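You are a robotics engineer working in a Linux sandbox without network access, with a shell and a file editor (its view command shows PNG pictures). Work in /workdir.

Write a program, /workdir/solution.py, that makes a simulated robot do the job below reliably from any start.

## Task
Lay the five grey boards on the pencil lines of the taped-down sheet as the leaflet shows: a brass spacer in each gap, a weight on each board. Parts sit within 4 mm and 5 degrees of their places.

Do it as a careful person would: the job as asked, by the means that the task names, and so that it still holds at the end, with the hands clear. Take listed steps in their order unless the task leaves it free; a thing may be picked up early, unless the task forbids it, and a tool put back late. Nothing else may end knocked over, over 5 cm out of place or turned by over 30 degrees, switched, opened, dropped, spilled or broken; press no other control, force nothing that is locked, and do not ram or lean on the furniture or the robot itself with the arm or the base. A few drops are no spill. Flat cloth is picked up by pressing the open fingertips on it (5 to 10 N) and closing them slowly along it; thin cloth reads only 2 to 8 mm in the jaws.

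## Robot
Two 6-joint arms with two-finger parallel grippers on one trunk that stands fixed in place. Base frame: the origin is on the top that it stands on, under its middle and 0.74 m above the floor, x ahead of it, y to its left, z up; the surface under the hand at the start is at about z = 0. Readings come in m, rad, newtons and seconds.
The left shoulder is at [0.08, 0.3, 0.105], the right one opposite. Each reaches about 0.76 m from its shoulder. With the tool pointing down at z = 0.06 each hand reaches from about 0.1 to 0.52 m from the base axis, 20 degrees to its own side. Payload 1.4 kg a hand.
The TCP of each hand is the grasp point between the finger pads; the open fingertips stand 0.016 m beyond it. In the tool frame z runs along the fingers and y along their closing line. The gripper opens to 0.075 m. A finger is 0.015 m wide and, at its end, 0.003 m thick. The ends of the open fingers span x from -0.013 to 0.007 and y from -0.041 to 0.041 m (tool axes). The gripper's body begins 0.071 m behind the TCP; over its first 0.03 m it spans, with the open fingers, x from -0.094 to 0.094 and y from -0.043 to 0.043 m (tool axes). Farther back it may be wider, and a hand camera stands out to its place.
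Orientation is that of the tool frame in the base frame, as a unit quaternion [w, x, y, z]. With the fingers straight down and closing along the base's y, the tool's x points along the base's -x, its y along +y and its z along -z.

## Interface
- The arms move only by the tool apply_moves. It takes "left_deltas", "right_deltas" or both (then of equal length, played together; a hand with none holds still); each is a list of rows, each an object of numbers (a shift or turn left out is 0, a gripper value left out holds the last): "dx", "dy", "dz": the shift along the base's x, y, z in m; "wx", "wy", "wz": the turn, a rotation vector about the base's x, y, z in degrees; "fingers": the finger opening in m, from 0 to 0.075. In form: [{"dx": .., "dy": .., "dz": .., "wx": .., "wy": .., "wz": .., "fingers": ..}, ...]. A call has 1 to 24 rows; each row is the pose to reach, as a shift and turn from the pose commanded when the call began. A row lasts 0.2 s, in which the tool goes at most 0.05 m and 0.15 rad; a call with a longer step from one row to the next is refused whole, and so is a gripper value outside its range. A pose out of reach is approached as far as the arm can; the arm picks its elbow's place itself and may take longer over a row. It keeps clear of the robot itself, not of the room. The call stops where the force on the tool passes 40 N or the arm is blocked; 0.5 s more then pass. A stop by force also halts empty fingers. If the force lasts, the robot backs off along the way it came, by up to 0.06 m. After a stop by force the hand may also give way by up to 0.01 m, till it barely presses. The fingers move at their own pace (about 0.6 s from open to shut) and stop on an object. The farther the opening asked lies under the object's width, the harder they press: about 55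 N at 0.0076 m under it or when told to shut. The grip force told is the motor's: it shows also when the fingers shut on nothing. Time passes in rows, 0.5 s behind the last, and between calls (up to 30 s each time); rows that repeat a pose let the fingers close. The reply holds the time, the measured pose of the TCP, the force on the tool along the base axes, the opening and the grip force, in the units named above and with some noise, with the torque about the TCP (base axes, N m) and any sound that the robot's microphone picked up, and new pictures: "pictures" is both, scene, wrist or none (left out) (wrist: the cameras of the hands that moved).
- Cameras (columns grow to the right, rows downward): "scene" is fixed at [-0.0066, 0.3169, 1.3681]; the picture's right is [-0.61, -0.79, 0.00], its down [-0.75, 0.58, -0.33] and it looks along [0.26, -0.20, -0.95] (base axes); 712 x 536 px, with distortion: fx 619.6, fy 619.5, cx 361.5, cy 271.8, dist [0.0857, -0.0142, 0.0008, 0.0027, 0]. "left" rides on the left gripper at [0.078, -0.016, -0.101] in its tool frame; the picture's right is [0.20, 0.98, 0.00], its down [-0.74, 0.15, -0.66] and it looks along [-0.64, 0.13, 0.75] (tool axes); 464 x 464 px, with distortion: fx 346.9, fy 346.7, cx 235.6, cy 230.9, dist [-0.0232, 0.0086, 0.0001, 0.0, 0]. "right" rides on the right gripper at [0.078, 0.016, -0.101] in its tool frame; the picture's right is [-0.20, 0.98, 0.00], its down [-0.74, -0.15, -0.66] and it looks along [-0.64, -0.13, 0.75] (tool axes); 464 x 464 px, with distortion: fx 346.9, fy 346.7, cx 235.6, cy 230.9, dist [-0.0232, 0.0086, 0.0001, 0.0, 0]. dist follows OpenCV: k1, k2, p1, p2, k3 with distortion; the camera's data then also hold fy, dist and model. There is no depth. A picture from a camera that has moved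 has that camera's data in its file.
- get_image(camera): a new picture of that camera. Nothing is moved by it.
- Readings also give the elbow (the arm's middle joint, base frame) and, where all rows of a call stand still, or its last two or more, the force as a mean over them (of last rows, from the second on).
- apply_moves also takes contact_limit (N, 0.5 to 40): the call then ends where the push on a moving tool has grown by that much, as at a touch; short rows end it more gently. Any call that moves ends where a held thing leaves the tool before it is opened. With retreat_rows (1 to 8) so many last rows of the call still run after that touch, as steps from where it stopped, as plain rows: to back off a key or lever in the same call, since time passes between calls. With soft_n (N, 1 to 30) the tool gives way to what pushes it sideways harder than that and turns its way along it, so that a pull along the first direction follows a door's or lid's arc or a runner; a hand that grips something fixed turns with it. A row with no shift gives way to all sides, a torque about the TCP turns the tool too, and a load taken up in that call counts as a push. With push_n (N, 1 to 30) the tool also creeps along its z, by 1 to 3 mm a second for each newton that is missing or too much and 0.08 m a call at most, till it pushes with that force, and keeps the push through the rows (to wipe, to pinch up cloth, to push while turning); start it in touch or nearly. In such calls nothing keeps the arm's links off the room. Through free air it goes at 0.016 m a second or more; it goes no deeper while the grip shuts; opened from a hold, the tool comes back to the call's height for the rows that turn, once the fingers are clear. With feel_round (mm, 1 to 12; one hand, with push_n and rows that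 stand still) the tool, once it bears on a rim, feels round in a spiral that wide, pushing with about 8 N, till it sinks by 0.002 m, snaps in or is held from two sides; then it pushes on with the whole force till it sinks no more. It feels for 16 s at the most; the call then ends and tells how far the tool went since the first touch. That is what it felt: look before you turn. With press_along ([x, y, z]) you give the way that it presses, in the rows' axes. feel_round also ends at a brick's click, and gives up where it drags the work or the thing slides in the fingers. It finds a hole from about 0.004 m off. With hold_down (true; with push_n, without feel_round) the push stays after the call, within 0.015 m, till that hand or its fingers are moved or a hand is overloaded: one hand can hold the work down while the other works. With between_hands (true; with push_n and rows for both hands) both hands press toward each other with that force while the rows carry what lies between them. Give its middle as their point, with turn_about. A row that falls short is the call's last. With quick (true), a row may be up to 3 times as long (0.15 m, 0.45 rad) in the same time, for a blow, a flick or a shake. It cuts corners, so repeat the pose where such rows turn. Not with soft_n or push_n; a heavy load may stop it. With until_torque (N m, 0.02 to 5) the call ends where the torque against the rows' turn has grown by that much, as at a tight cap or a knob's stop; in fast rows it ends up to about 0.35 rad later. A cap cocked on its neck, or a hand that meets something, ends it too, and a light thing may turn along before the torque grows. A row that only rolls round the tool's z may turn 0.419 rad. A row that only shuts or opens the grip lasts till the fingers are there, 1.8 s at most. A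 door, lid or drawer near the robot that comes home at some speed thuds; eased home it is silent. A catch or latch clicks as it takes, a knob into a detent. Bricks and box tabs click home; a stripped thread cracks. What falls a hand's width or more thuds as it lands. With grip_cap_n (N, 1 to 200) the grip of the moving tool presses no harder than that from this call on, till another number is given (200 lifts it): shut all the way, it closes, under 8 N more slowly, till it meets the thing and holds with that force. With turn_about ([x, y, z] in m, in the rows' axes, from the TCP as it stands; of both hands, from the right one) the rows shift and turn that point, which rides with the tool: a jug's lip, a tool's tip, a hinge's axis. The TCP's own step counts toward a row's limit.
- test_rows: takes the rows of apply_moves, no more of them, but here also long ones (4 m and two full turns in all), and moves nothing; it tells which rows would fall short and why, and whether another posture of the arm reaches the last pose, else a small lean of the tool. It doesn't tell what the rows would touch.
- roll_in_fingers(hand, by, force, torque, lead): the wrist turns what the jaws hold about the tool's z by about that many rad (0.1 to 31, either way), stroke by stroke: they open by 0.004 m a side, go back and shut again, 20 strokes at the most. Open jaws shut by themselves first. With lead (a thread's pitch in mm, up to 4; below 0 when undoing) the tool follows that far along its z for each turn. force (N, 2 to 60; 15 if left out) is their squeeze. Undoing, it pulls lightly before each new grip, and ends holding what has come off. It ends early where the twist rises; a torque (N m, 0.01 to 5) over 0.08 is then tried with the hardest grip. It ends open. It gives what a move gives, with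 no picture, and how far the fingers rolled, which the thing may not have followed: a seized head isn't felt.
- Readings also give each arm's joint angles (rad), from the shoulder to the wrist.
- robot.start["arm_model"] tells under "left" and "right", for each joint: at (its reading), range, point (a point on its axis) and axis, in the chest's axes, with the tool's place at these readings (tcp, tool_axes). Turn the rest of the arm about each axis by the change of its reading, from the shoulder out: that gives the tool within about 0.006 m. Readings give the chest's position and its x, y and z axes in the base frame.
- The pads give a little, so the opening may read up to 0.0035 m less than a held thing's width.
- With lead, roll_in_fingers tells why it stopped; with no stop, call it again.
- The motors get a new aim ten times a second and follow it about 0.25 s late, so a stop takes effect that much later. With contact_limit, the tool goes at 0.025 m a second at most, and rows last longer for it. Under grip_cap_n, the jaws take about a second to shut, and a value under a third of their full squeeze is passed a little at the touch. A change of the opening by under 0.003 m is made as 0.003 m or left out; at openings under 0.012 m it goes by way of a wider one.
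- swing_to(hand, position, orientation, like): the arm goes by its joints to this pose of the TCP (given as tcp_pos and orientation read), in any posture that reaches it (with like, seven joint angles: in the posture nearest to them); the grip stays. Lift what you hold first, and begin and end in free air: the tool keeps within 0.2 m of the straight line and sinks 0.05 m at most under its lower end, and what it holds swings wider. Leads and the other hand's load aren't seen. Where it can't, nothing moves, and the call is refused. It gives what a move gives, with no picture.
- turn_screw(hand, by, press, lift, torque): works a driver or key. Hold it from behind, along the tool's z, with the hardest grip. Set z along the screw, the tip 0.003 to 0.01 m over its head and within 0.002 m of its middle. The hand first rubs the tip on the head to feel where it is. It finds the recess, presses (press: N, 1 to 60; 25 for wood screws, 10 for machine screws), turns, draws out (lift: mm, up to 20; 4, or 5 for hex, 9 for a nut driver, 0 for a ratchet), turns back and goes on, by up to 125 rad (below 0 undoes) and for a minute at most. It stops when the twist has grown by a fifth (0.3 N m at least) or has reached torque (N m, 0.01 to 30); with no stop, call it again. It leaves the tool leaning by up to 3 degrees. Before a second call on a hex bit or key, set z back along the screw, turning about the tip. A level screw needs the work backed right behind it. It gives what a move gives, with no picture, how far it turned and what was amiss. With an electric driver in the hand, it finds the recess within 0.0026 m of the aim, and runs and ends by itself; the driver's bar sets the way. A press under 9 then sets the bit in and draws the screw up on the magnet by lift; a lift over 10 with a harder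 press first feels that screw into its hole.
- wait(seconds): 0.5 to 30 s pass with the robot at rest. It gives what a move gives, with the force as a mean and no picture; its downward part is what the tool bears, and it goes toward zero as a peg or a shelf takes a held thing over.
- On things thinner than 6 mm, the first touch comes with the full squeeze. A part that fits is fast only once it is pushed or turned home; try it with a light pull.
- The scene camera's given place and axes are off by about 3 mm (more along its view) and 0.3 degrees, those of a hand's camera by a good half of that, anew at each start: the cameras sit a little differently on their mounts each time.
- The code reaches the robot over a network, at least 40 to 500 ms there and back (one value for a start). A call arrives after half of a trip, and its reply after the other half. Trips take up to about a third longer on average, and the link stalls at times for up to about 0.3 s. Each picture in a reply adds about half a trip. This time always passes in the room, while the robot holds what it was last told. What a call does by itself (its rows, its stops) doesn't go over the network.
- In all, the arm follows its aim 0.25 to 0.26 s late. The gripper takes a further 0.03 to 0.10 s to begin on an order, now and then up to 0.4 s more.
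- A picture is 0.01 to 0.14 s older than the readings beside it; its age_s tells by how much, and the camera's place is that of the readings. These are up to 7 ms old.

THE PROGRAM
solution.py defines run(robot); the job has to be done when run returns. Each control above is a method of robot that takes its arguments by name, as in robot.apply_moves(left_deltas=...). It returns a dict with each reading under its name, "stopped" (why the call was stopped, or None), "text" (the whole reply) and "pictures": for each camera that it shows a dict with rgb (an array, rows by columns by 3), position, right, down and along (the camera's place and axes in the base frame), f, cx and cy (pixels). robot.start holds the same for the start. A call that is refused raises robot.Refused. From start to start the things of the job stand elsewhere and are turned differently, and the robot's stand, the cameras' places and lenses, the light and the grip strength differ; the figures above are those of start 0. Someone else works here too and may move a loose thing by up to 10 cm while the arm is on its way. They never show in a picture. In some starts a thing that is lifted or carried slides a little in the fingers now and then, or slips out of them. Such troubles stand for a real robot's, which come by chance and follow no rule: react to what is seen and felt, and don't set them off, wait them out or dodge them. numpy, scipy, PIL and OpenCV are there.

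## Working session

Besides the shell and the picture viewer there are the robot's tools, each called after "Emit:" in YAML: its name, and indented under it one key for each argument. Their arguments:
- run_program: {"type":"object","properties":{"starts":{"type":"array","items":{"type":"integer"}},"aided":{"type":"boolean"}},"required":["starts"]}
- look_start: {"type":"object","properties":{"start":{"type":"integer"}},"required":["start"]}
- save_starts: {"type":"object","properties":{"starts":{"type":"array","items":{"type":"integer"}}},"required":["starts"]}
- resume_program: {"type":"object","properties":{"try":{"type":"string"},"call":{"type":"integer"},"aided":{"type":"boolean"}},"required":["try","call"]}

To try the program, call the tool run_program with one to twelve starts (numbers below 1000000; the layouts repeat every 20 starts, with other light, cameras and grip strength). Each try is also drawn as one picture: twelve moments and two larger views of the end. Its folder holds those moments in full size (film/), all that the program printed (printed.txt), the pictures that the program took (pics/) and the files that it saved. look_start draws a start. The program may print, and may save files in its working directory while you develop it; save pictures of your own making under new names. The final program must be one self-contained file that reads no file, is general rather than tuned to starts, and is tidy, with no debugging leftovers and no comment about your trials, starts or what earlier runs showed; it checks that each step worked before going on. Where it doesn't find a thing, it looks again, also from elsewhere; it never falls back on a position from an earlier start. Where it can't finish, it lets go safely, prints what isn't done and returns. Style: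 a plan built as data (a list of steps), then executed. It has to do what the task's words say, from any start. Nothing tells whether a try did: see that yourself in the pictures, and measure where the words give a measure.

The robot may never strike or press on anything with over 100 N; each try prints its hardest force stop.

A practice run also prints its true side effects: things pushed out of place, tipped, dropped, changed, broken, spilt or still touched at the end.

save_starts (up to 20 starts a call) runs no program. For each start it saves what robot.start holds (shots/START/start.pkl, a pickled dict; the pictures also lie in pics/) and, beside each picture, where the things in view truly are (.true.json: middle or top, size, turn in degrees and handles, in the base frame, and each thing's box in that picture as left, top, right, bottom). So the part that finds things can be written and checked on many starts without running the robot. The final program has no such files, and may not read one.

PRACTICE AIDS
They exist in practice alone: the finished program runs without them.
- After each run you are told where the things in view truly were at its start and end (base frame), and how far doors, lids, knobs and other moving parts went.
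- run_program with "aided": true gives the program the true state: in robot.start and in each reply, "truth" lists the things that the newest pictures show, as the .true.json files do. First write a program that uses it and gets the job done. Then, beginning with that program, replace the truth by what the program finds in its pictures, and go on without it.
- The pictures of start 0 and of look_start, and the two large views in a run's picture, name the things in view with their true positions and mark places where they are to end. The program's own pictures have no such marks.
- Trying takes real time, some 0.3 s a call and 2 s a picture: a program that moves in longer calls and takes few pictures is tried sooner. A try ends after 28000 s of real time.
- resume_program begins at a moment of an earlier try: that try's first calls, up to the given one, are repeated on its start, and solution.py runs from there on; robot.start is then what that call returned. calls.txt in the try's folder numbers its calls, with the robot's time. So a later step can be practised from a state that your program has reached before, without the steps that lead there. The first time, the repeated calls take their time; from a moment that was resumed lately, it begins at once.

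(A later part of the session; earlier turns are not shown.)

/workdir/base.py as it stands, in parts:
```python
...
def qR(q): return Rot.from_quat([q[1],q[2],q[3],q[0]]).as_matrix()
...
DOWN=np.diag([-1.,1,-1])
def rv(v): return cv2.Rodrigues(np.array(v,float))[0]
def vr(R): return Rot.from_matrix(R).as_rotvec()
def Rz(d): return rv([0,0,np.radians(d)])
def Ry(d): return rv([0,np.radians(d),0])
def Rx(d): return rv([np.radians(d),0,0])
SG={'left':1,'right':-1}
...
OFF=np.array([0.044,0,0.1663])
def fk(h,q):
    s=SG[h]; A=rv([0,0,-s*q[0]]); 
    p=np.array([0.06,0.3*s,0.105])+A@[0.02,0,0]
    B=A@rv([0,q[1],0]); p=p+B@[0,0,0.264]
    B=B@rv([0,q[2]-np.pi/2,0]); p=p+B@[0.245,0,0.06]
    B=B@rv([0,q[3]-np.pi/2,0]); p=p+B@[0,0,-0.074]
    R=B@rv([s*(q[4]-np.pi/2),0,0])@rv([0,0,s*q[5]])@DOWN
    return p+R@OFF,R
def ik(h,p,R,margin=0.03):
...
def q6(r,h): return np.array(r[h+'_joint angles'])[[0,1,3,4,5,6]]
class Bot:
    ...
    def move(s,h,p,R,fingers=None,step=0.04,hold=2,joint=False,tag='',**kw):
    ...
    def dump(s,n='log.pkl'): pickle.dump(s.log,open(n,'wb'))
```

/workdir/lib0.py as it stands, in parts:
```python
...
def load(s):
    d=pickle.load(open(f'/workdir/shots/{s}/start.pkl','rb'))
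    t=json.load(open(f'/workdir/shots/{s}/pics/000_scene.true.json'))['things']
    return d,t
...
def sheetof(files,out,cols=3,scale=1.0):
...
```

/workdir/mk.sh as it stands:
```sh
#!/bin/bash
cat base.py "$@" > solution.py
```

View /workdir/v/s.png

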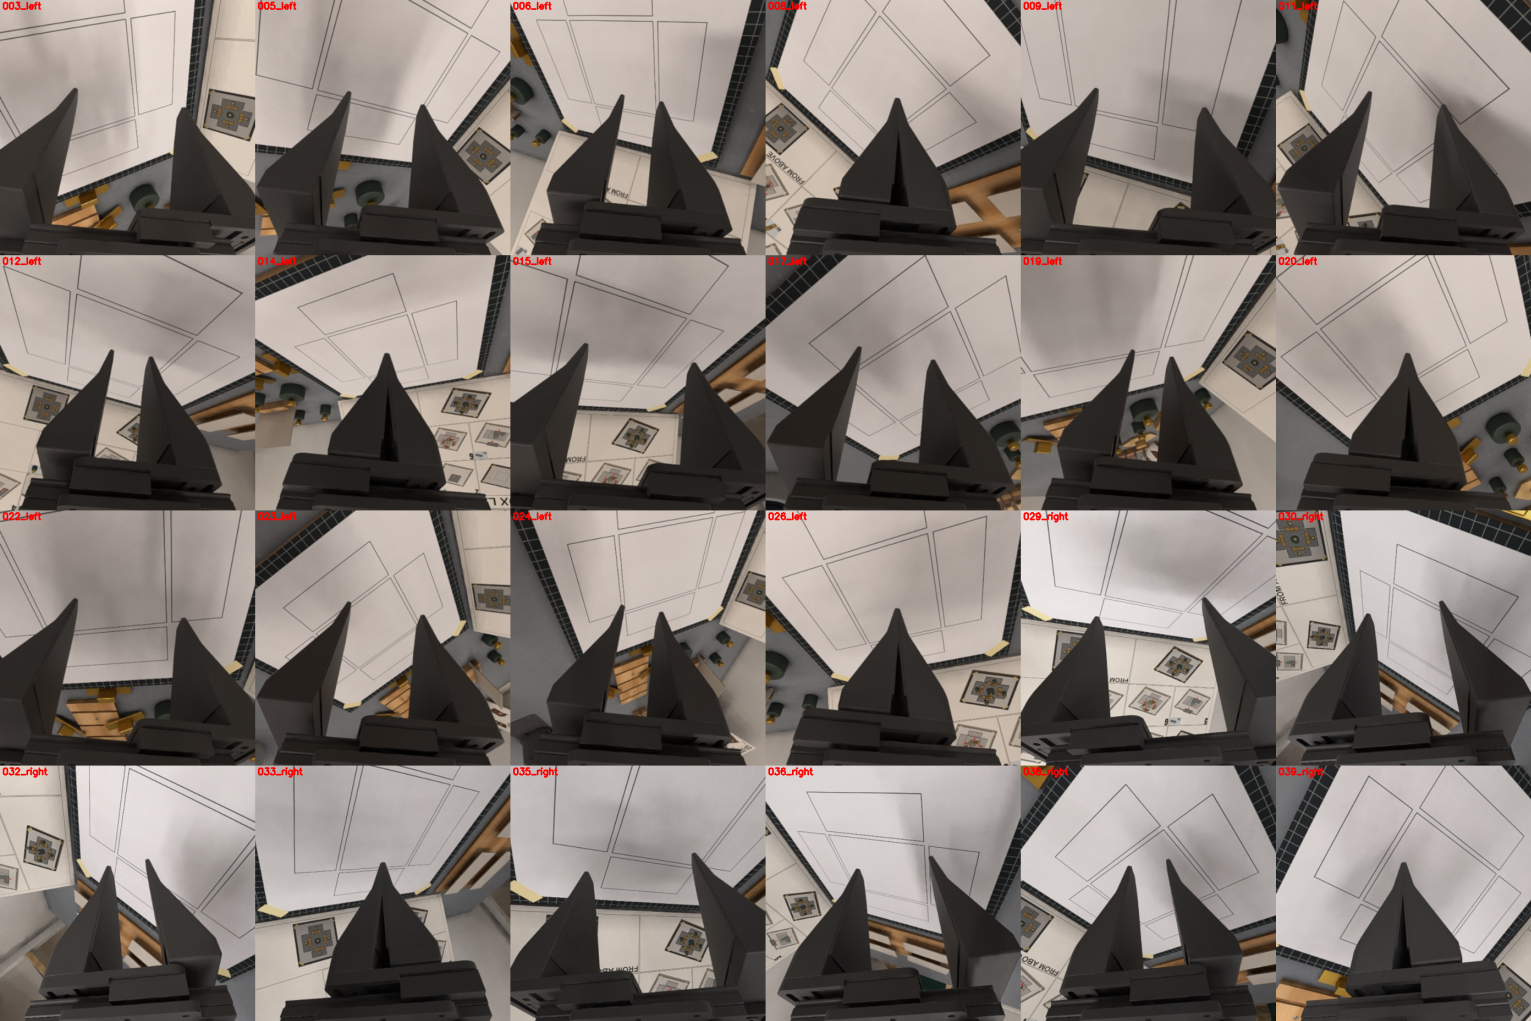

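```bash
cd /workdir; cat > vis0.py <<'E'
from scipy.optimize import least_squares
def T4(R,p):
    T=np.eye(4); T[:3,:3]=R; T[:3,3]=p; return T
def inv(T): return T4(T[:3,:3].T,-T[:3,:3].T@T[:3,3])
def ap(T,P): return np.asarray(P)@T[:3,:3].T+T[:3,3]
def camT(p):
    U,_,V=np.linalg.svd(np.array([p['right'],p['down'],p['along']]).T); return T4(U@V,p['position'])
def pix(p,q):
    z=np.maximum(q[...,2],1e-3); x=np.clip(q[...,0]/z,-1.6,1.6); y=np.clip(q[...,1]/z,-1.6,1.6)
    k1,k2,p1,p2,k3=p['dist']; r2=x*x+y*y
    d=1+k1*r2+k2*r2*r2+k3*r2**3
    return np.stack([(x*d+2*p1*x*y+p2*(r2+2*x*x))*p['f']+p['cx'],(y*d+p1*(r2+2*y*y)+2*p2*x*y)*p['fy']+p['cy']],-1)
def samp(im,uv):
    sh=uv.shape[:-1]; u=uv.reshape(-1,2)
    from scipy.ndimage import map_coordinates
    return map_coordinates(im,[u[:,1],u[:,0]],order=1,mode='nearest').reshape(sh)
def rect(cx,cy,a,b): 
    c=np.array([[cx-a,cy-b,0],[cx+a,cy-b,0],[cx+a,cy+b,0],[cx-a,cy+b,0]]); return [(c[i],c[(i+1)%4]) for i in range(4)]
def lines(g=0.005,e=0):
    return rect(0,0,.065+e,.055+e)+rect(0,.08+g,.065+e,.025+e)+rect(0,-.08-g,.065+e,.025+e)+rect(.09+g,0,.025+e,.055+e)+rect(-.09-g,0,.025+e,.055+e)
def pts(segs,ds=0.003,N=None):
    P=[];D=[]
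    for k,(a,b) in enumerate(segs):
        L=np.linalg.norm(b-a); n=max(2,int(L/ds)) if N is None else N[k]; u=np.linspace(0.04,0.96,n)
        P.append(a+u[:,None]*(b-a)); D.append(np.tile((b-a)/L,(n,1)))
    return np.vstack(P),np.vstack(D)
NS=[int(np.linalg.norm(b-a)/0.003) for a,b in lines()]
def step(T,x,piv):
    R=rv(x[:3]); return T4(R,piv-R@piv+x[3:])@T
def fit_sheet(p,T0,verbose=False):
    g=np.log(cv2.GaussianBlur(p['rgb'].astype(np.float32).mean(2),(0,0),0.7)+5)
    cl=cv2.morphologyEx(g,cv2.MORPH_CLOSE,np.ones((7,7)))
    white=cl>np.percentile(cl,90)-0.7
    white=cv2.erode(white.astype(np.uint8),np.ones((7,7)))>0
    rid=(cl-g)*white
    dt=cv2.distanceTransform((rid<0.07).astype(np.uint8),cv2.DIST_L2,5)
    P,D=pts(lines(),N=NS); rng=np.random.default_rng(0); best=[]
    piv=np.array([0,0,0.13]); Ps=P[::3]
    def ok(uv): 
        m=(uv>3).all(-1)&(uv<460).all(-1); return m&(samp(white.astype(np.float32),uv)>0.5)
    gy,gx=np.gradient(cv2.GaussianBlur(dt,(0,0),1))
    for t in range(40):
        T=step(T0,np.r_[rng.normal(0,0.04,3),rng.normal(0,0.005,3)]*(t>0),piv)
        for s in (20,12,8,5,4,3,2,2,1.5,1.5):
            q=ap(T,Ps); uv=pix(p,q); m=ok(uv)
            if m.sum()<20: break
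            d=samp(dt,uv); n=np.stack([samp(gx,uv),samp(gy,uv)],-1)
            J=jac(p,q,n,piv); w=m/(1+(d/s)**2)**2
            x=np.linalg.solve((J.T*w)@J+np.diag([1/0.02**2]*3+[1/0.003**2]*3)*s,-(J.T*w)@d); T=step(T,x,piv)
        uv=pix(p,ap(T,P)); m=ok(uv); d=samp(dt,uv)
        best.append(((m*(np.exp(-d*d/2)-0.4)).sum(),t,T))
    best.sort(reverse=True); T=best[0][2]
    for it in range(6):
        q=ap(T,P); uv=pix(p,q); t=pix(p,ap(T,P+D*1e-3))-uv; t/=np.linalg.norm(t,axis=1)[:,None]+1e-9; n=t[:,::-1]*[1,-1]
        o=np.arange(-2.5,2.51,0.25); pr=np.mean([samp(g,uv[:,None]+o[:,None]*n[:,None]+k*t[:,None]) for k in(-2,-1,0,1,2)],0)
        dep=np.minimum(pr[:,:1],pr[:,-1:])-pr; w=np.maximum(dep-0.3*dep.max(1,keepdims=True),0)
        d=(w*o).sum(1)/(w.sum(1)+1e-9); m=ok(uv)&(dep.max(1)>0.03)
        J=jac(p,q,n,piv); w=m/(1+(d/0.5)**2)
        x=np.linalg.solve((J.T*w)@J+1e-3*np.eye(6),(J.T*w)@d); T=step(T,x,piv)
    return T,dict(m=m,uv=uv+n*d[:,None],n=n,rms=np.sqrt(np.mean(d[m]**2)),frac=m.sum()/ok(uv).sum())
def jac(p,q,n,piv):
    z=q[:,2]; a=np.stack([n[:,0]/z,n[:,1]/z,-(n[:,0]*q[:,0]+n[:,1]*q[:,1])/z**2],-1)*p['f']
    return np.hstack([np.cross(q-piv,a),a])
E
cat > a1.py <<'E'
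exec(open('base.py').read()); exec(open('vis0.py').read())
import sys
run=sys.argv[1]
L=pickle.load(open(run+'/log.pkl','rb'))
t=[x for x in L[0][1]['truth'] if x['name']=='grey floor board'][0]['centre']
S=T4(np.eye(3),[t[0]-0.14,t[1]+0.355,0.015]); out=[]
for tag,r in L:
    if tag!='cal': continue
    (h,p),=r['pictures'].items(); C=camT(p)
    T,i=fit_sheet(p,inv(C)@S); Ct=S@inv(T); Tt=T4(qR(r[h+'_orientation']),r[h+'_tcp_pos'])
    E=Ct@inv(C)
    print(h,i['m'].sum(),round(i['rms'],2),round(i['frac'],2),'dcam',(Ct[:3,3]-C[:3,3])*1000,'dtcp',np.round((ap(E,Tt[:3,3])-Tt[:3,3])*1000,1),'rot',np.degrees(vr(E[:3,:3])).round(2),'tool',np.degrees(Tt[:3,:3].T@vr(E[:3,:3])).round(2))
    out.append(dict(h=h,p={k:v for k,v in p.items() if k!='rgb'},T=T,i=i,q=q6(r,h),Tt=Tt,C=C,S=S,cmd=r['cmd']))
pickle.dump(out,open(run+'/fits.pkl','wb'))
E
time python3 a1.py runs/004_start0
```

```text
left 345 0.33 1.0 dcam [ 7.7425 -2.2741  0.1836] dtcp [ 4.7  1.3 -3.5] rot [2.02 1.77 0.05] tool [2.18 1.28 0.91]
left 398 0.32 1.0 dcam [ 8.0978 -1.758   2.4767] dtcp [ 5.9  1.9 -1.2] rot [2.11 1.35 0.09] tool [0.82 2.31 0.52]
left 472 0.28 1.0 dcam [ 4.033  -5.796   1.1778] dtcp [ 1.4 -4.2 -2.3] rot [ 1.15  1.73 -0.09] tool [-0.66  1.91 -0.5 ]
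left 458 0.26 1.0 dcam [ 7.6056 -1.179  -3.5689] dtcp [ 4.6  1.4 -5.6] rot [1.4  1.72 0.09] tool [-2.05  0.74 -0.44]
left 343 0.26 1.0 dcam [ 7.7273 -5.2201  1.6517] dtcp [ 4.1 -3.9 -0.8] rot [ 0.79  1.86 -0.18] tool [-0.46  1.91 -0.52]
left 430 0.29 1.0 dcam [ 8.7385 -3.454  -2.0267] dtcp [ 5.9 -0.7 -5.4] rot [1.53 1.86 0.21] tool [-2.13  0.8  -0.84]
left 431 0.31 0.89 dcam [ 8.3948  1.9752 -1.806 ] dtcp [ 6.9  4.3 -3.5] rot [2.15 1.37 0.01] tool [-2.16  1.04  0.86]
left 498 0.23 0.93 dcam [ 8.6964  0.2225 -0.5682] dtcp [ 7.7  2.6 -4. ] rot [2.15 1.08 0.08] tool [-1.15  2.01  0.65]
left 446 0.31 1.0 dcam [7.1027 0.3474 0.0533] dtcp [ 5.9  2.1 -0.1] rot [ 1.77  1.19 -0.26] tool [-1.84  0.62  0.93]
left 457 0.31 1.0 dcam [ 3.9729 -5.053  -2.94  ] dtcp [ 0.2 -2.4 -3.9] rot [ 1.47  2.04 -0.18] tool [ 2.49 -0.4   0.18]
left 259 0.28 1.0 dcam [ 5.6225 -1.1261 -0.4393] dtcp [ 3.7  0.7 -5.1] rot [ 1.84  1.77 -0.05] tool [2.   1.58 0.13]
left 446 0.34 1.0 dcam [ 5.5807 -2.0805 -1.8657] dtcp [ 3.   1.5 -3.6] rot [1.89 1.44 0.17] tool [2.31 0.46 0.36]
left 322 0.36 1.0 dcam [ 5.5593 -3.6559  0.5426] dtcp [ 2.2 -0.7 -1.2] rot [ 1.6   1.65 -0.29] tool [2.08 0.96 0.31]
left 451 0.23 1.0 dcam [ 4.4885 -6.7271 -4.4485] dtcp [ 0.4 -4.5 -6.5] rot [ 1.36  2.22 -0.27] tool [ 2.54 -0.53  0.34]
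left 505 0.25 1.0 dcam [ 7.8211 -1.3295 -0.6343] dtcp [ 6.5  1.7 -4.8] rot [2.17 0.94 0.01] tool [1.44 1.7  0.79]
left 474 0.3 1.0 dcam [ 5.5225 -2.5578  1.1825] dtcp [ 3.4  0.2 -1.4] rot [ 1.83  1.26 -0.15] tool [-1.04  1.94  0.29]
right 408 0.28 1.0 dcam [  4.5141 -14.0584  -1.1758] dtcp [ 2.1 -8.6 -1.9] rot [-4.08 -1.07  5.07] tool [ 1.5   0.82 -6.36]
right 367 0.23 0.84 dcam [ 9.0817 -0.9258  6.6051] dtcp [ 1.9 -3.7 -0.7] rot [-4.65 -0.68  4.85] tool [-0.92  1.19 -6.59]
right 373 0.31 1.0 dcam [ 9.2307 -2.1215  6.4508] dtcp [ 3.1 -5.3 -1.6] rot [-5.29 -1.12  4.45] tool [-0.67  1.34 -6.84]
right 465 0.25 1.0 dcam [  2.9414 -10.333   -4.9025] dtcp [ 0.5 -6.  -3.9] rot [-2.47 -2.47  4.85] tool [ 1.51  0.95 -5.7 ]
right 315 0.26 1.0 dcam [  5.7591 -12.5929  -1.5149] dtcp [ 2.8 -8.1 -1.9] rot [-2.23 -1.01  5.19] tool [ 1.22  1.16 -5.49]
right 451 0.24 0.89 dcam [10.8419 -5.1443  4.338 ] dtcp [ 4.  -5.8 -1.3] rot [-4.   -1.25  5.03] tool [ 0.02  1.64 -6.34]
right 453 0.27 1.0 dcam [ 8.5699 -8.7529  1.1079] dtcp [ 3.3 -5.9 -0.8] rot [-2.31 -0.31  5.82] tool [ 1.15  1.17 -6.05]
right 453 0.33 1.0 dcam [-7.7345 -6.2544 -8.229 ] dtcp [-1.4 -7.4 -5.7] rot [-2.41 -2.33  5.09] tool [ 1.72 -1.71 -5.6 ]
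right 466 0.25 0.84 dcam [ 9.707  -1.8079  3.8435] dtcp [ 2.2 -4.7 -1.7] rot [-2.77 -1.95  4.76] tool [-1.15  1.36 -5.57]
right 454 0.32 1.0 dcam [11.2841 -4.0371  2.6311] dtcp [ 3.9 -5.9 -1.4] rot [-2.9  -0.35  5.5 ] tool [-0.05  1.66 -6.  ]
right 356 0.22 0.9 dcam [  2.4624 -14.5923 -10.3633] dtcp [  4.2 -10.8  -6.6] rot [-4.22 -2.59  4.54] tool [ 2.06 -0.43 -6.38]
right 344 0.35 1.0 dcam [  3.934  -10.8354  -3.2235] dtcp [ 1.6 -7.5 -3. ] rot [-2.04 -1.81  5.22] tool [ 1.93  1.05 -5.47]
right 476 0.29 0.98 dcam [10.4224 -3.822   4.5532] dtcp [ 3.1 -6.3 -1.8] rot [-3.67 -1.69  4.88] tool [-0.88  1.52 -6.08]
right 442 0.23 0.95 dcam [ 8.5391 -7.7083  2.1644] dtcp [ 2.4 -5.2 -1.1] rot [-3.2  -0.76  5.53] tool [ 0.7   1.27 -6.27]
right 281 0.34 1.0 dcam [ -0.756  -11.1951  -4.6535] dtcp [ 0.1 -7.4 -3.3] rot [-2.01 -1.4   5.43] tool [ 2.01  0.31 -5.6 ]
right 446 0.26 1.0 dcam [6.8677 2.1817 3.8724] dtcp [ 0.9 -4.3 -1.9] rot [-2.5  -2.06  4.86] tool [-1.71  1.   -5.49]
real	0m10.469s
user	0m9.933s
sys	0m0.255s
```

```bash
cd /workdir; cat > a2.py <<'E'
exec(open('base.py').read()); exec(open('vis0.py').read())
import sys
F=pickle.load(open(sys.argv[1]+'/fits.pkl','rb'))
# gap
def refit(f,g,e):
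    P,D=pts(lines(g,e),N=NS); i=f['i']; m=i['m']; T=f['T']; piv=np.array([0,0,.13])
    for it in range(4):
        q=ap(T,P[m]); d=((i['uv'][m]-pix(f['p'],q))*i['n'][m]).sum(1); J=jac(f['p'],q,i['n'][m],piv); w=1/(1+(d/0.4)**2)
        T=step(T,np.linalg.solve((J.T*w)@J,(J.T*w)@d),piv)
    return T,np.log(1+(d/.3)**2).sum(),np.sqrt(np.mean(d**2))
from scipy.optimize import minimize
o=minimize(lambda x:sum(refit(f,x[0]/1000,x[1]/1000)[1] for f in F),[5,0.1],method='Nelder-Mead',options=dict(xatol=0.01,fatol=0.5,initial_simplex=[[5,0],[5.3,0],[5,0.3]])); print(o.x,o.fun,np.mean([refit(f,*o.x/1000)[2] for f in F]))
for f in F: f['T']=refit(f,*o.x/1000)[0]
pickle.dump(F,open(sys.argv[1]+'/fits2.pkl','wb'))
E
python3 a2.py runs/004_start0
cat > a3.py <<'E'
exec(open('base.py').read()); exec(open('vis0.py').read())
import sys
F=pickle.load(open(sys.argv[1]+'/fits2.pkl','rb'))
def chain(h,q):
    s=SG[h]; A=rv([0,0,-s*q[0]]); P=[];X=[]
    p=np.array([0.06,0.3*s,0.105]); P.append(p); X.append([0,0,-s]); p=p+A@[0.02,0,0]; P.append(p); X.append(A[:,1])
    B=A@rv([0,q[1],0]); p=p+B@[0,0,0.264]; P.append(p); X.append(A[:,1])
    B=B@rv([0,q[2]-np.pi/2,0]); p=p+B@[0.245,0,0.06]; P.append(p); X.append(A[:,1])
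    B=B@rv([0,q[3]-np.pi/2,0]); p=p+B@[0,0,-0.074]; P.append(p); X.append(s*B[:,0])
    R=B@rv([s*(q[4]-np.pi/2),0,0])@rv([0,0,s*q[5]])@DOWN; P.append(p); X.append(-s*R[:,2])
    return np.array(P),np.array(X),p+R@OFF,R
def grav(h,q):
    P,X,t,R=chain(h,q)
    M=[(1.4,(P[1]+P[2])/2,1),(1.0,(P[2]+P[3])/2,2),(0.45,(P[3]+P[4])/2,3),(0.4,P[4],4),(0.7,P[5]+R@[0.012,0,0.07],5)]
    return np.array([sum(np.cross(c-P[j],[0,0,-9.81*m])@X[j] for m,c,k in M if k>=j) for j in range(6)])
for f in F:
    f['tau']=grav(f['h'],f['q']); f['TC']=inv(T4(*fk(f['h'],f['q'])[::-1]))@f['C']; f['dq']=ik(f['h'],*f['cmd'])-f['q']
def model(x,f,use):
    h=f['h']; v=x[4:].reshape(2,-1)[int(h=='right')]
    dq=v[:6]+v[6:12]*f['tau']*use[0]+v[12:18]*np.tanh(f['tau']/0.05)*use[1]+v[24:30]*np.tanh(f['dq']/0.001)*use[2]
    p,R=fk(h,f['q']+dq); return T4(R,p)@T4(rv(v[18:21]),v[21:24])@f['TC']
sig=np.r_[[0.05,0.05,0.02,0.02],np.tile(np.r_[[0.05]*6,[0.01]*6,[0.01]*6,[0.003]*3,[0.002]*3,[0.01]*6],2)]
def res(x,use):
    S=T4(rv([0,0,x[3]]),F[0]['S'][:3,3]+x[:3]); o=[]
    for f in F:
        E=inv(model(x,f,use))@S@inv(f['T']); o.append(np.r_[ap(E,[0,0,0.15])*1000-[0,0,150],np.degrees(vr(E[:3,:3]))*3])
    return np.array(o)
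for use in ((0,0,0),(1,0,0),(0,1,0),(1,1,0),(1,1,1)):
    o=least_squares(lambda x:np.r_[res(x,use).ravel()/0.3,x/sig],np.zeros(len(sig)),x_scale=sig)
    r=res(o.x,use); print(use,'rms mm',np.sqrt((r**2).mean(0))/[1,1,1,3,3,3],'sheet',F[0]['S'][:3,3]+o.x[:3],np.degrees(o.x[3]))
    for v in o.x[4:].reshape(2,-1): print('  off',np.degrees(v[:6]).round(2),'flex',np.degrees(v[6:12]).round(2),'bl',np.degrees(v[12:18]).round(2),'\n      cam',np.degrees(v[18:21]).round(2),v[21:24]*1000,'dir',np.degrees(v[24:]).round(2))
E
python3 a3.py runs/004_start0
```

```text
[5.8802 0.2448] 966.0395906036551 0.0862298979014238
(0, 0, 0) rms mm [0.7907 0.7865 0.6012 0.1653 0.1238 0.1334] sheet [0.3663 0.0619 0.0139] 0.5246341222061577
  off [-0.29 -0.05  0.4   2.05  0.28  0.1 ] flex [ 0.  0.  0.  0. -0.  0.] bl [ 0. -0. -0. -0. -0. -0.] 
      cam [-0.03 -0.13  0.  ] [-1.3847 -0.3342  0.4049] dir [ 0. -0. -0.  0.  0.  0.]
  off [ 1.21  0.29  0.05  1.3   1.19 -5.34] flex [ 0.  0. -0. -0. -0. -0.] bl [ 0.  0.  0.  0. -0. -0.] 
      cam [ 0.05 -0.27 -0.03] [-0.4756  2.2543 -1.077 ] dir [0. 0. 0. 0. 0. 0.]
(1, 0, 0) rms mm [0.7156 0.7122 0.5408 0.1411 0.1136 0.1118] sheet [0.3673 0.0629 0.0133] 0.586270343000252
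  off [-0.5  -0.33 -0.85  2.14  0.26 -0.04] flex [-0.    0.03  0.21  0.41  0.55  0.22] bl [-0.  0. -0.  0. -0. -0.] 
      cam [-0.05 -0.07  0.  ] [-1.2961 -0.2229  2.0269] dir [-0. -0. -0. -0.  0.  0.]
  off [ 1.19  0.84  0.46  1.16  1.13 -5.41] flex [-0.   -0.04 -0.16  0.79  0.63 -0.02] bl [-0. -0.  0. -0.  0. -0.] 
      cam [ 0.11 -0.18 -0.03] [-0.2268  2.1853  0.3051] dir [0. 0. 0. 0. 0. 0.]
(0, 1, 0) rms mm [0.7262 0.7267 0.5643 0.139  0.1147 0.1283] sheet [0.3668 0.0614 0.0128] 0.46566757259570213
  off [-0.26  0.02  0.21  2.03  0.29  0.06] flex [-0. -0.  0.  0.  0.  0.] bl [0.   0.   0.01 0.21 0.06 0.06] 
      cam [-0.04 -0.1   0.  ] [-1.3432 -0.2115  1.9267] dir [-0. -0. -0. -0.  0.  0.]
  off [ 1.13  0.18  0.21  0.81  1.18 -5.37] flex [ 0. -0.  0.  0. -0.  0.] bl [-0.    0.01  0.01  0.39  0.12  0.01] 
      cam [ 0.06 -0.21 -0.03] [-0.3494  2.2356 -0.1184] dir [0. 0. 0. 0. 0. 0.]
(1, 1, 0) rms mm [0.6815 0.6658 0.5121 0.1337 0.1125 0.1114] sheet [0.3673 0.0629 0.0129] 0.5762210840922802
  off [-0.49 -0.3  -0.79  2.08  0.29 -0.04] flex [ 0.    0.03  0.21  0.   -0.09 -0.02] bl [ 0.   -0.01 -0.03  0.18  0.11  0.05] 
      cam [-0.05 -0.08  0.  ] [-1.3147 -0.171   2.0385] dir [-0. -0. -0.  0. -0. -0.]
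  off [ 1.19  0.77  0.42  1.16  1.14 -5.4 ] flex [-0.   -0.04 -0.15  0.79 -0.45 -0.05] bl [ 0.    0.03  0.02 -0.02  0.19  0.  ] 
      cam [ 0.12 -0.18 -0.03] [-0.2746  2.1533  0.5736] dir [0. 0. 0. 0. 0. 0.]
(1, 1, 1) rms mm [0.4742 0.526  0.4211 0.1034 0.1008 0.1021] sheet [0.3677 0.0623 0.0132] 0.47919800529731454
  off [-0.42  0.12 -0.96  2.03  0.27 -0.09] flex [-0.   -0.    0.21 -0.04  0.1   0.  ] bl [-0.    0.   -0.04  0.18  0.05  0.05] 
      cam [-0.04 -0.1   0.  ] [-0.9946 -0.2048  1.2383] dir [-0.17  0.03  0.01  0.03 -0.03 -0.03]
  off [ 1.12  0.79 -0.1   1.19  1.18 -5.35] flex [ 0.   -0.04 -0.05  0.78  0.08 -0.04] bl [-0.    0.03 -0.   -0.02  0.14 -0.01] 
      cam [ 0.1  -0.19 -0.03] [-0.2404  2.0081  0.3552] dir [-0.06  0.05 -0.01  0.02  0.07 -0.01]
```

```bash
cd /workdir; cat > a4.py <<'E'
exec(open('base.py').read())
import sys
L=pickle.load(open(sys.argv[1]+'/log.pkl','rb'))
import matplotlib
E
python3 -c "import matplotlib; print('mpl')"; python3 -c "import torch"; python3 -c "import sklearn"; python3 -c "import numba"; python3 -c "import mujoco"; python3 -c "
exec(open('base.py').read())
L=pickle.load(open('runs/004_start0/log.pkl','rb'))
q0=None
for t,r in L:
  if t=='cal':
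    h=list(r['pictures'])[0]; print(h[0],((ik(h,*r['cmd'])-q6(r,h))*1000).round(1))
  if t=='step':
    h='left'; qc=ik(h,*r['cmd']); q=q6(r,h); qq=ik(h,np.array(r[h+'_tcp_pos']),qR(r[h+'_orientation']))
    if q0 is None: q0=qc
    print(((qc-q0)*1000).round(1),((q-q0)*1000).round(0),((qc-qq)*1000).round(1))
" | awk 'NR<=10 || (NR>16 && NR<26) || (NR>32 && NR<62)'
```

```text
l [ 0.6 11.3 -7.3  3.4  3.1 -4.9]
l [ 0.3  2.9 -2.2  0.4 -6.   6.3]
l [ -3.2  -8.    8.2  -6.3 -10.9  10.1]
l [ 6.8 -5.8  2.3 -4.4  5.9  9. ]
l [ 0.2  4.7 -0.6  3.5 -5.2 -3.2]
l [  7.8 -17.1  10.9  -8.8   0.2   8.3]
l [  2.7   7.3 -12.4   8.5   3.2   7.3]
l [  3.8 -11.9   8.4   2.2  -4.8  -2.8]
l [  1.    9.2 -12.9  15.7   4.7   7.3]
l [-4.9 -0.4  0.8 -1.1 -7.8 -7.4]
r [ 0.2  9.4 -3.3 -3.   6.6 -1.8]
r [-4.5 -4.   2.5 -1.8 -1.  -6.7]
r [-1.   7.7 -3.6 -5.9  1.8 -1.9]
r [-3.1 -5.6 -0.3 -3.4 -5.4  4.8]
r [ 2.3 -0.1 12.2 -5.3  2.9 -1.5]
r [-2.  -2.1  0.1 -3.6  2.  -7.5]
r [ -3.2   9.2 -10.4   6.4  -7.5   1.4]
r [-2.5 -5.1 -1.3 -1.3 -3.3  1.6]
r [-2.4 -9.5  5.5 -2.1 -1.8 -8.8]
[0. 0. 0. 0. 0. 0.] [-0. -5.  2.  3. -2.  1.] [-0.1  5.9 -1.9 -4.1  0.8 -1.6]
[-1.4  3.3 -4.4  1.1 -0.2 -1.4] [-0. -2.  0.  3. -2.  1.] [-0.9  5.3 -5.  -2.4  1.2 -3. ]
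[-2.8  6.6 -8.8  2.2 -0.5 -2.8] [-2.  2. -3.  3. -2. -1.] [-1.4  5.7 -6.  -1.8  1.1 -3.5]
[ -4.2   9.9 -13.2   3.3  -0.7  -4.1] [-0.  5. -5.  3. -2.  1.] [-2.7  4.9 -8.2 -0.8  1.4 -4.8]
[ -5.6  13.2 -17.6   4.4  -1.   -5.5] [ -2.   9. -12.   3.  -2.  -1.] [-2.8  4.5 -6.   1.4  0.1 -6.7]
[ -6.9  16.5 -22.    5.5  -1.2  -6.8] [ -4.   9. -14.   3.  -2.  -1.] [ -2.3   9.  -10.8   4.1   1.6  -6.4]
[ -8.3  19.8 -26.5   6.7  -1.4  -8.2] [ -4.  14. -22.   5.  -2.  -1.] [-4.1  4.3 -3.   0.5 -0.8 -9.9]
[ -6.9  16.5 -22.    5.5  -1.2  -6.8] [ -4.  14. -22.   5.  -2.  -1.] [-2.6  3.4 -1.8  2.6  1.  -6.6]
[ -5.6  13.2 -17.6   4.4  -1.   -5.5] [ -4.  14. -17.   5.  -2.  -1.] [-1.6 -1.2 -0.  -0.9  0.9 -5.6]
[ -4.2   9.9 -13.2   3.3  -0.7  -4.1] [ -4.  14. -15.   5.  -2.  -1.] [-0.3 -4.2  1.9 -1.8  1.6 -4.4]
[-2.8  6.6 -8.8  2.2 -0.5 -2.8] [ -2.  14. -12.   3.  -2.  -1.] [ 0.3 -6.4  2.2 -1.6  2.3 -3.9]
[-1.4  3.3 -4.4  1.1 -0.2 -1.4] [-2. 10. -7.  5. -2.  1.] [-0.3 -6.6  2.7 -2.6  0.4 -2.3]
[0. 0. 0. 0. 0. 0.] [-2. 10. -7.  5. -2.  1.] [ 1.1 -9.8  7.1 -3.7  0.7 -1. ]
[ 1.4 -3.3  4.4 -1.1  0.2  1.4] [-0.  5. -1.  3. -2.  1.] [ 1.5 -7.7  4.5 -3.4  0.8 -0.6]
[-1.  -5.2  7.  -1.7 -0.2 -0.9] [-2.  2.  0.  3. -2.  1.] [ 1.6 -7.6  7.2 -5.5  2.5 -2.6]
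[-3.3 -7.2  9.5 -2.3 -0.6 -3.3] [-4. -2.  4.  1. -2. -1.] [ 0.8 -5.1  4.7 -4.1 -0.3 -5.1]
[-5.7 -9.1 12.1 -3.  -1.  -5.6] [-6. -2.  6.  1. -2. -1.] [-0.5 -7.   6.  -5.4  0.  -6.4]
[ -8.1 -11.1  14.6  -3.6  -1.4  -7.9] [-7. -4. 11.  1. -2. -3.] [-1.7 -6.1  2.3 -2.7 -0.2 -7.6]
[-10.4 -13.   17.2  -4.2  -1.8 -10.3] [-9. -4. 11.  1. -2. -5.] [-2.5 -8.   4.9 -3.3 -0.3 -8.4]
[-12.8 -14.9  19.7  -4.8  -2.2 -12.6] [-13.  -7.  14.  -0.  -2.  -8.] [-0.6 -6.4  3.5 -3.6 -0.  -6.5]
[-15.2 -16.8  22.2  -5.4  -2.6 -15. ] [-13.  -7.  14.  -0.  -2.  -8.] [-3.  -8.3  6.  -4.2 -0.4 -8.9]
[-12.8 -14.9  19.7  -4.8  -2.2 -12.6] [-13.  -7.  14.  -0.  -2.  -8.] [-1.  -6.2  3.3 -3.5 -0.1 -6.9]
[-10.4 -13.   17.2  -4.2  -1.8 -10.3] [-9. -7. 14. -0. -2. -8.] [ 0.1 -6.   2.3 -4.6  0.8 -3.9]
[ -8.1 -11.1  14.6  -3.6  -1.4  -7.9] [-9. -7. 14. -0. -2. -8.] [ 1.5 -4.4  0.1 -4.1  1.2 -0.6]
[-5.7 -9.1 12.1 -3.  -1.  -5.6] [-7. -7. 14. -0. -2. -6.] [ 1.8 -2.8 -1.6 -4.   1.3 -0.3]
[-3.3 -7.2  9.5 -2.3 -0.6 -3.3] [-6. -7. 14. -0. -2. -5.] [ 2.5 -0.9 -4.6 -3.   1.4  0.4]
[-1.  -5.2  7.  -1.7 -0.2 -0.9] [-4. -7. 14. -0. -2. -3.] [ 2.3  1.1 -7.6 -2.   1.4  0.2]
[ 1.4 -3.3  4.4 -1.1  0.2  1.4] [-0. -7. 13. -0. -2.  1.] [ 3.6  2.2 -6.1 -2.   3.   1.4]
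[ 1.4 -3.8  1.   2.8  0.2  1.4] [-0. -7.  6.  1. -2.  1.] [ 2.3  2.7 -3.9  1.2  1.2  0.7]Traceback (most recent call last):
  File "<string>", line 1, in <module>
    import matplotlib; print('mpl')
    ^^^^^^^^^^^^^^^^^
ModuleNotFoundError: No module named 'matplotlib'
Traceback (most recent call last):
  File "<string>", line 1, in <module>
    import torch
ModuleNotFoundError: No module named 'torch'
Traceback (most recent call last):
  File "<string>", line 1, in <module>
    import sklearn
ModuleNotFoundError: No module named 'sklearn'
Traceback (most recent call last):
  File "<string>", line 1, in <module>
    import numba
ModuleNotFoundError: No module named 'numba'
```

```bash
cd /workdir; cat >> base.py <<'E'
CAMP={'left':np.array([0.078,-0.016,-0.101]),'right':np.array([0.078,0.016,-0.101])}
def aim(h,tgt,d,az,el,ray=(-0.5,0,0.866),roll=0):
    """tool pose whose camera sees tgt from distance d, looking toward azimuth az, el below level"""
    ray=np.array(ray)/np.linalg.norm(ray); tilt=90-el-np.degrees(np.arctan2(-ray[0],ray[2]))
    R=Rz(az)@Ry(-tilt)@DOWN@rv(ray*np.radians(roll))
    return np.array(tgt)-d*(R@ray)-R@CAMP[h],R
def safe(b,h,p,R,zmin=0.13,**kw):
    p0,R0=b.cmd[h]
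    def up(p,R):
        if p[2]>=zmin: return p,R
        for t in range(0,40,5):
            a=np.degrees(np.arctan2(p[1]-0.3*SG[h],p[0]-0.06)); R2=Rz(a)@Ry(-t)@Rz(-a)@R; p2=np.r_[p[:2],zmin]
            if ik(h,p2,R2) is not None: return p2,R2
    if ik(h,p,R) is None: print('unreach',p); return
    b.move(h,*up(p0,R0),hold=0); b.move(h,*up(p,R),hold=0,joint=True)
    return b.move(h,p,R,**kw)
def calviews(b,h,c,n,rng):
    k=0
    while k<n:
        base=np.array([0.06,0.3*SG[h]]); az=np.degrees(np.arctan2(*(c[:2]-base)[::-1]))
        R=Rz(az)@Ry(-rng.uniform(-10,45))@Rx(rng.uniform(-20,20))@Rz(rng.uniform(-100,100))@DOWN
        tgt=c+np.r_[rng.uniform(-0.05,0.05,2),0]
        look=R@np.array([-0.5,0,0.87]); d=rng.uniform(0.2,0.3)
        p=tgt-d*look-R@[0.078,0,-0.101]
        if p[2]<0.09 or p[0]>c[0]+0.1 or look[2]>-0.55 or ik(h,p,R,0.08) is None or abs(p[1]-c[1])>0.18: continue
        p0,R0=b.cmd[h]; q0=ik(h,p0,R0,-.1); q1=ik(h,p,R)
        if min(fk(h,q0+(q1-q0)*u)[0][2] for u in np.linspace(0,1,12))<0.08: continue
        b.move(h,p,R,joint=True,pictures='wrist',tag='cal',fingers=[0.075,0.05,0.025,0.0][k%4],hold=3)
        k+=1
E
cat > e3.py <<'E'
def run(robot):
    b=Bot(robot,quiet=True)
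    t=[x for x in robot.start['truth'] if x['name']=='grey floor board'][0]['centre']
    c=np.array([t[0]-0.147,t[1]+0.362,0.0135])
    rng=np.random.default_rng(2)
    home=lambda h:b.move(h,[0.25,0.36*SG[h],0.2],Ry(-15)@DOWN,joint=True)
    for h in SG: b.move(h,[0.39,0.3*SG[h],0.2],Ry(-15)@DOWN); home(h)
    shot=lambda h,tag,tgt,d,az,el,zmin=0.13,**k:safe(b,h,*aim(h,tgt,d,az,el,**k),zmin=zmin,pictures='wrist',tag=tag,fingers=0.075,hold=3)
    h='left'; calviews(b,h,c,8,rng)
    ray=(-0.42,0,0.9)
    shot(h,'leaflet',[c[0]+0.215,c[1]-0.06,0.05],0.175,0,42,ray=(-0.35,0,0.93))
    shot(h,'rack',[0.32,0.25,0.02],0.2,60,38,ray=ray)
    shot(h,'rack',[0.32,0.29,0.02],0.22,0,35,ray=ray)
    shot(h,'rack',[0.40,0.29,0.02],0.3,0,55,ray=ray)
    shot(h,'rack',[0.40,0.29,0.02],0.26,-70,40,ray=ray)
    home(h)
    h='right'; calviews(b,h,c,8,rng)
    for az,el in ((14,45),(-10,60),(60,50),(100,45)): shot(h,'side',[0.336,-0.166,0.01],0.2,az,el,ray=ray)
    for az,el in ((132,40),(42,40),(90,65)): shot(h,'flat',[0.169,-0.114,0.01],0.2,az,el,ray=ray)
    for az,el in ((0,42),(50,45)): shot(h,'small',[0.463,-0.172,0.02],0.215,az,el,ray=ray)
    shot(h,'large',[0.586,-0.241,0.02],0.25,15,48,ray=ray,zmin=0.17)
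    shot(h,'floor',[0.515,-0.35,0.06],0.3,0,40,ray=ray,zmin=0.17)
    shot(h,'floor',[0.515,-0.35,0.06],0.3,-40,45,ray=ray,zmin=0.17)
    shot(h,'post',[0.0,0.0,0.05],0.3,100,35,ray=ray,zmin=0.17)
    safe(b,h,*aim(h,[0.33,0.12,0.1],0.36,70,25,ray=(-0.55,0,0.83)),fingers=0.075)
    for k,(yaw,til) in enumerate(((0,0),(-45,0),(-100,0),(-160,0),(40,0),(-110,30),(-20,35))):
        safe(b,'left',np.array([0.33,0.12,0.06]),Rz(yaw)@Ry(-til)@DOWN,zmin=0.06,fingers=0.075 if k!=5 else 0.02)
        r=b.move(h,*b.cmd[h],pictures='wrist',tag='grip')
    b.dump()
E
./mk.sh e3.py
```

```text
(no output)
```

Emit:
run_program:
  starts: [10]
  aided: true

```text
start 10: the program ran to its end; ended at 211 s after 105 calls; force stops 0; side effects: none; picture: runs/005_start10/film.png
truly, at the start (base frame, m): grey floor board middle [0.515, -0.35, 0.061], turned 0.0 degrees; long wall board middle [0.472, 0.34, 0.021], turned -88.0 degrees; long wall board middle [0.47, 0.248, 0.021], turned -96.0 degrees; short wall board middle [0.326, 0.336, 0.021], turned -85.0 degrees; short wall board middle [0.322, 0.248, 0.021], turned -80.0 degrees; brass spacer middle [0.336, -0.166, 0.009], turned 104.0 degrees; brass spacer middle [0.169, -0.114, 0.012], turned 42.0 degrees; brass spacer middle [0.391, -0.428, 0.012], turned -71.0 degrees; brass spacer middle [0.189, -0.375, 0.012], turned -126.0 degrees; large iron weight middle [0.586, -0.241, 0.022], turned 57.0 degrees; small iron weight middle [0.683, -0.296, 0.022], turned -47.0 degrees; small iron weight middle [0.555, -0.43, 0.022], turned 170.0 degrees; small iron weight middle [0.463, -0.172, 0.022], turned -140.0 degrees; small iron weight middle [0.442, -0.23, 0.022], turned -124.0 degrees; six-sided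 bottom board middle [0.33, -0.525, 0.059], turned -180.0 degrees; pressing pad middle [0.465, -0.525, 0.015], turned -90.0 degrees
truly, at the end (base frame, m): grey floor board middle [0.515, -0.35, 0.061], turned 0.0 degrees; long wall board middle [0.472, 0.34, 0.021], turned -88.0 degrees; long wall board middle [0.47, 0.248, 0.021], turned -96.0 degrees; short wall board middle [0.326, 0.336, 0.021], turned -85.0 degrees; short wall board middle [0.322, 0.248, 0.021], turned -80.0 degrees; brass spacer middle [0.169, -0.114, 0.012], turned 42.0 degrees; brass spacer middle [0.391, -0.428, 0.012], turned -71.0 degrees; brass spacer middle [0.189, -0.375, 0.012], turned -126.0 degrees; large iron weight middle [0.586, -0.241, 0.022], turned 57.0 degrees; small iron weight middle [0.683, -0.296, 0.022], turned -47.0 degrees; small iron weight middle [0.555, -0.43, 0.022], turned 170.0 degrees; small iron weight middle [0.463, -0.172, 0.022], turned -140.0 degrees; small iron weight middle [0.442, -0.23, 0.022], turned -124.0 degrees; leaflet middle [0.647, 0.05, 0.133], turned -91.0 degrees
unreach [ 0.5687 -0.032   0.1133]
unreach [0.33 0.12 0.06]
```

```bash
cd /workdir; python3 -c "
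from lib0 import *
L=pickle.load(open('runs/005_start10/log.pkl','rb'))
ims=[(t,list(r['pictures'].values())[0]['rgb']) for t,r in L if t not in('','cal')]
print([t for t,i in ims])
sheetof([i for t,i in ims[:12]],'v/s.png',4,0.9); sheetof([i for t,i in ims[12:]],'v/s2.png',4,0.9)
"
```

```text
['rack', 'rack', 'rack', 'rack', 'side', 'side', 'side', 'side', 'flat', 'flat', 'flat', 'small', 'small', 'large', 'floor', 'floor', 'post', 'grip', 'grip', 'grip', 'grip', 'grip', 'grip', 'grip']
```

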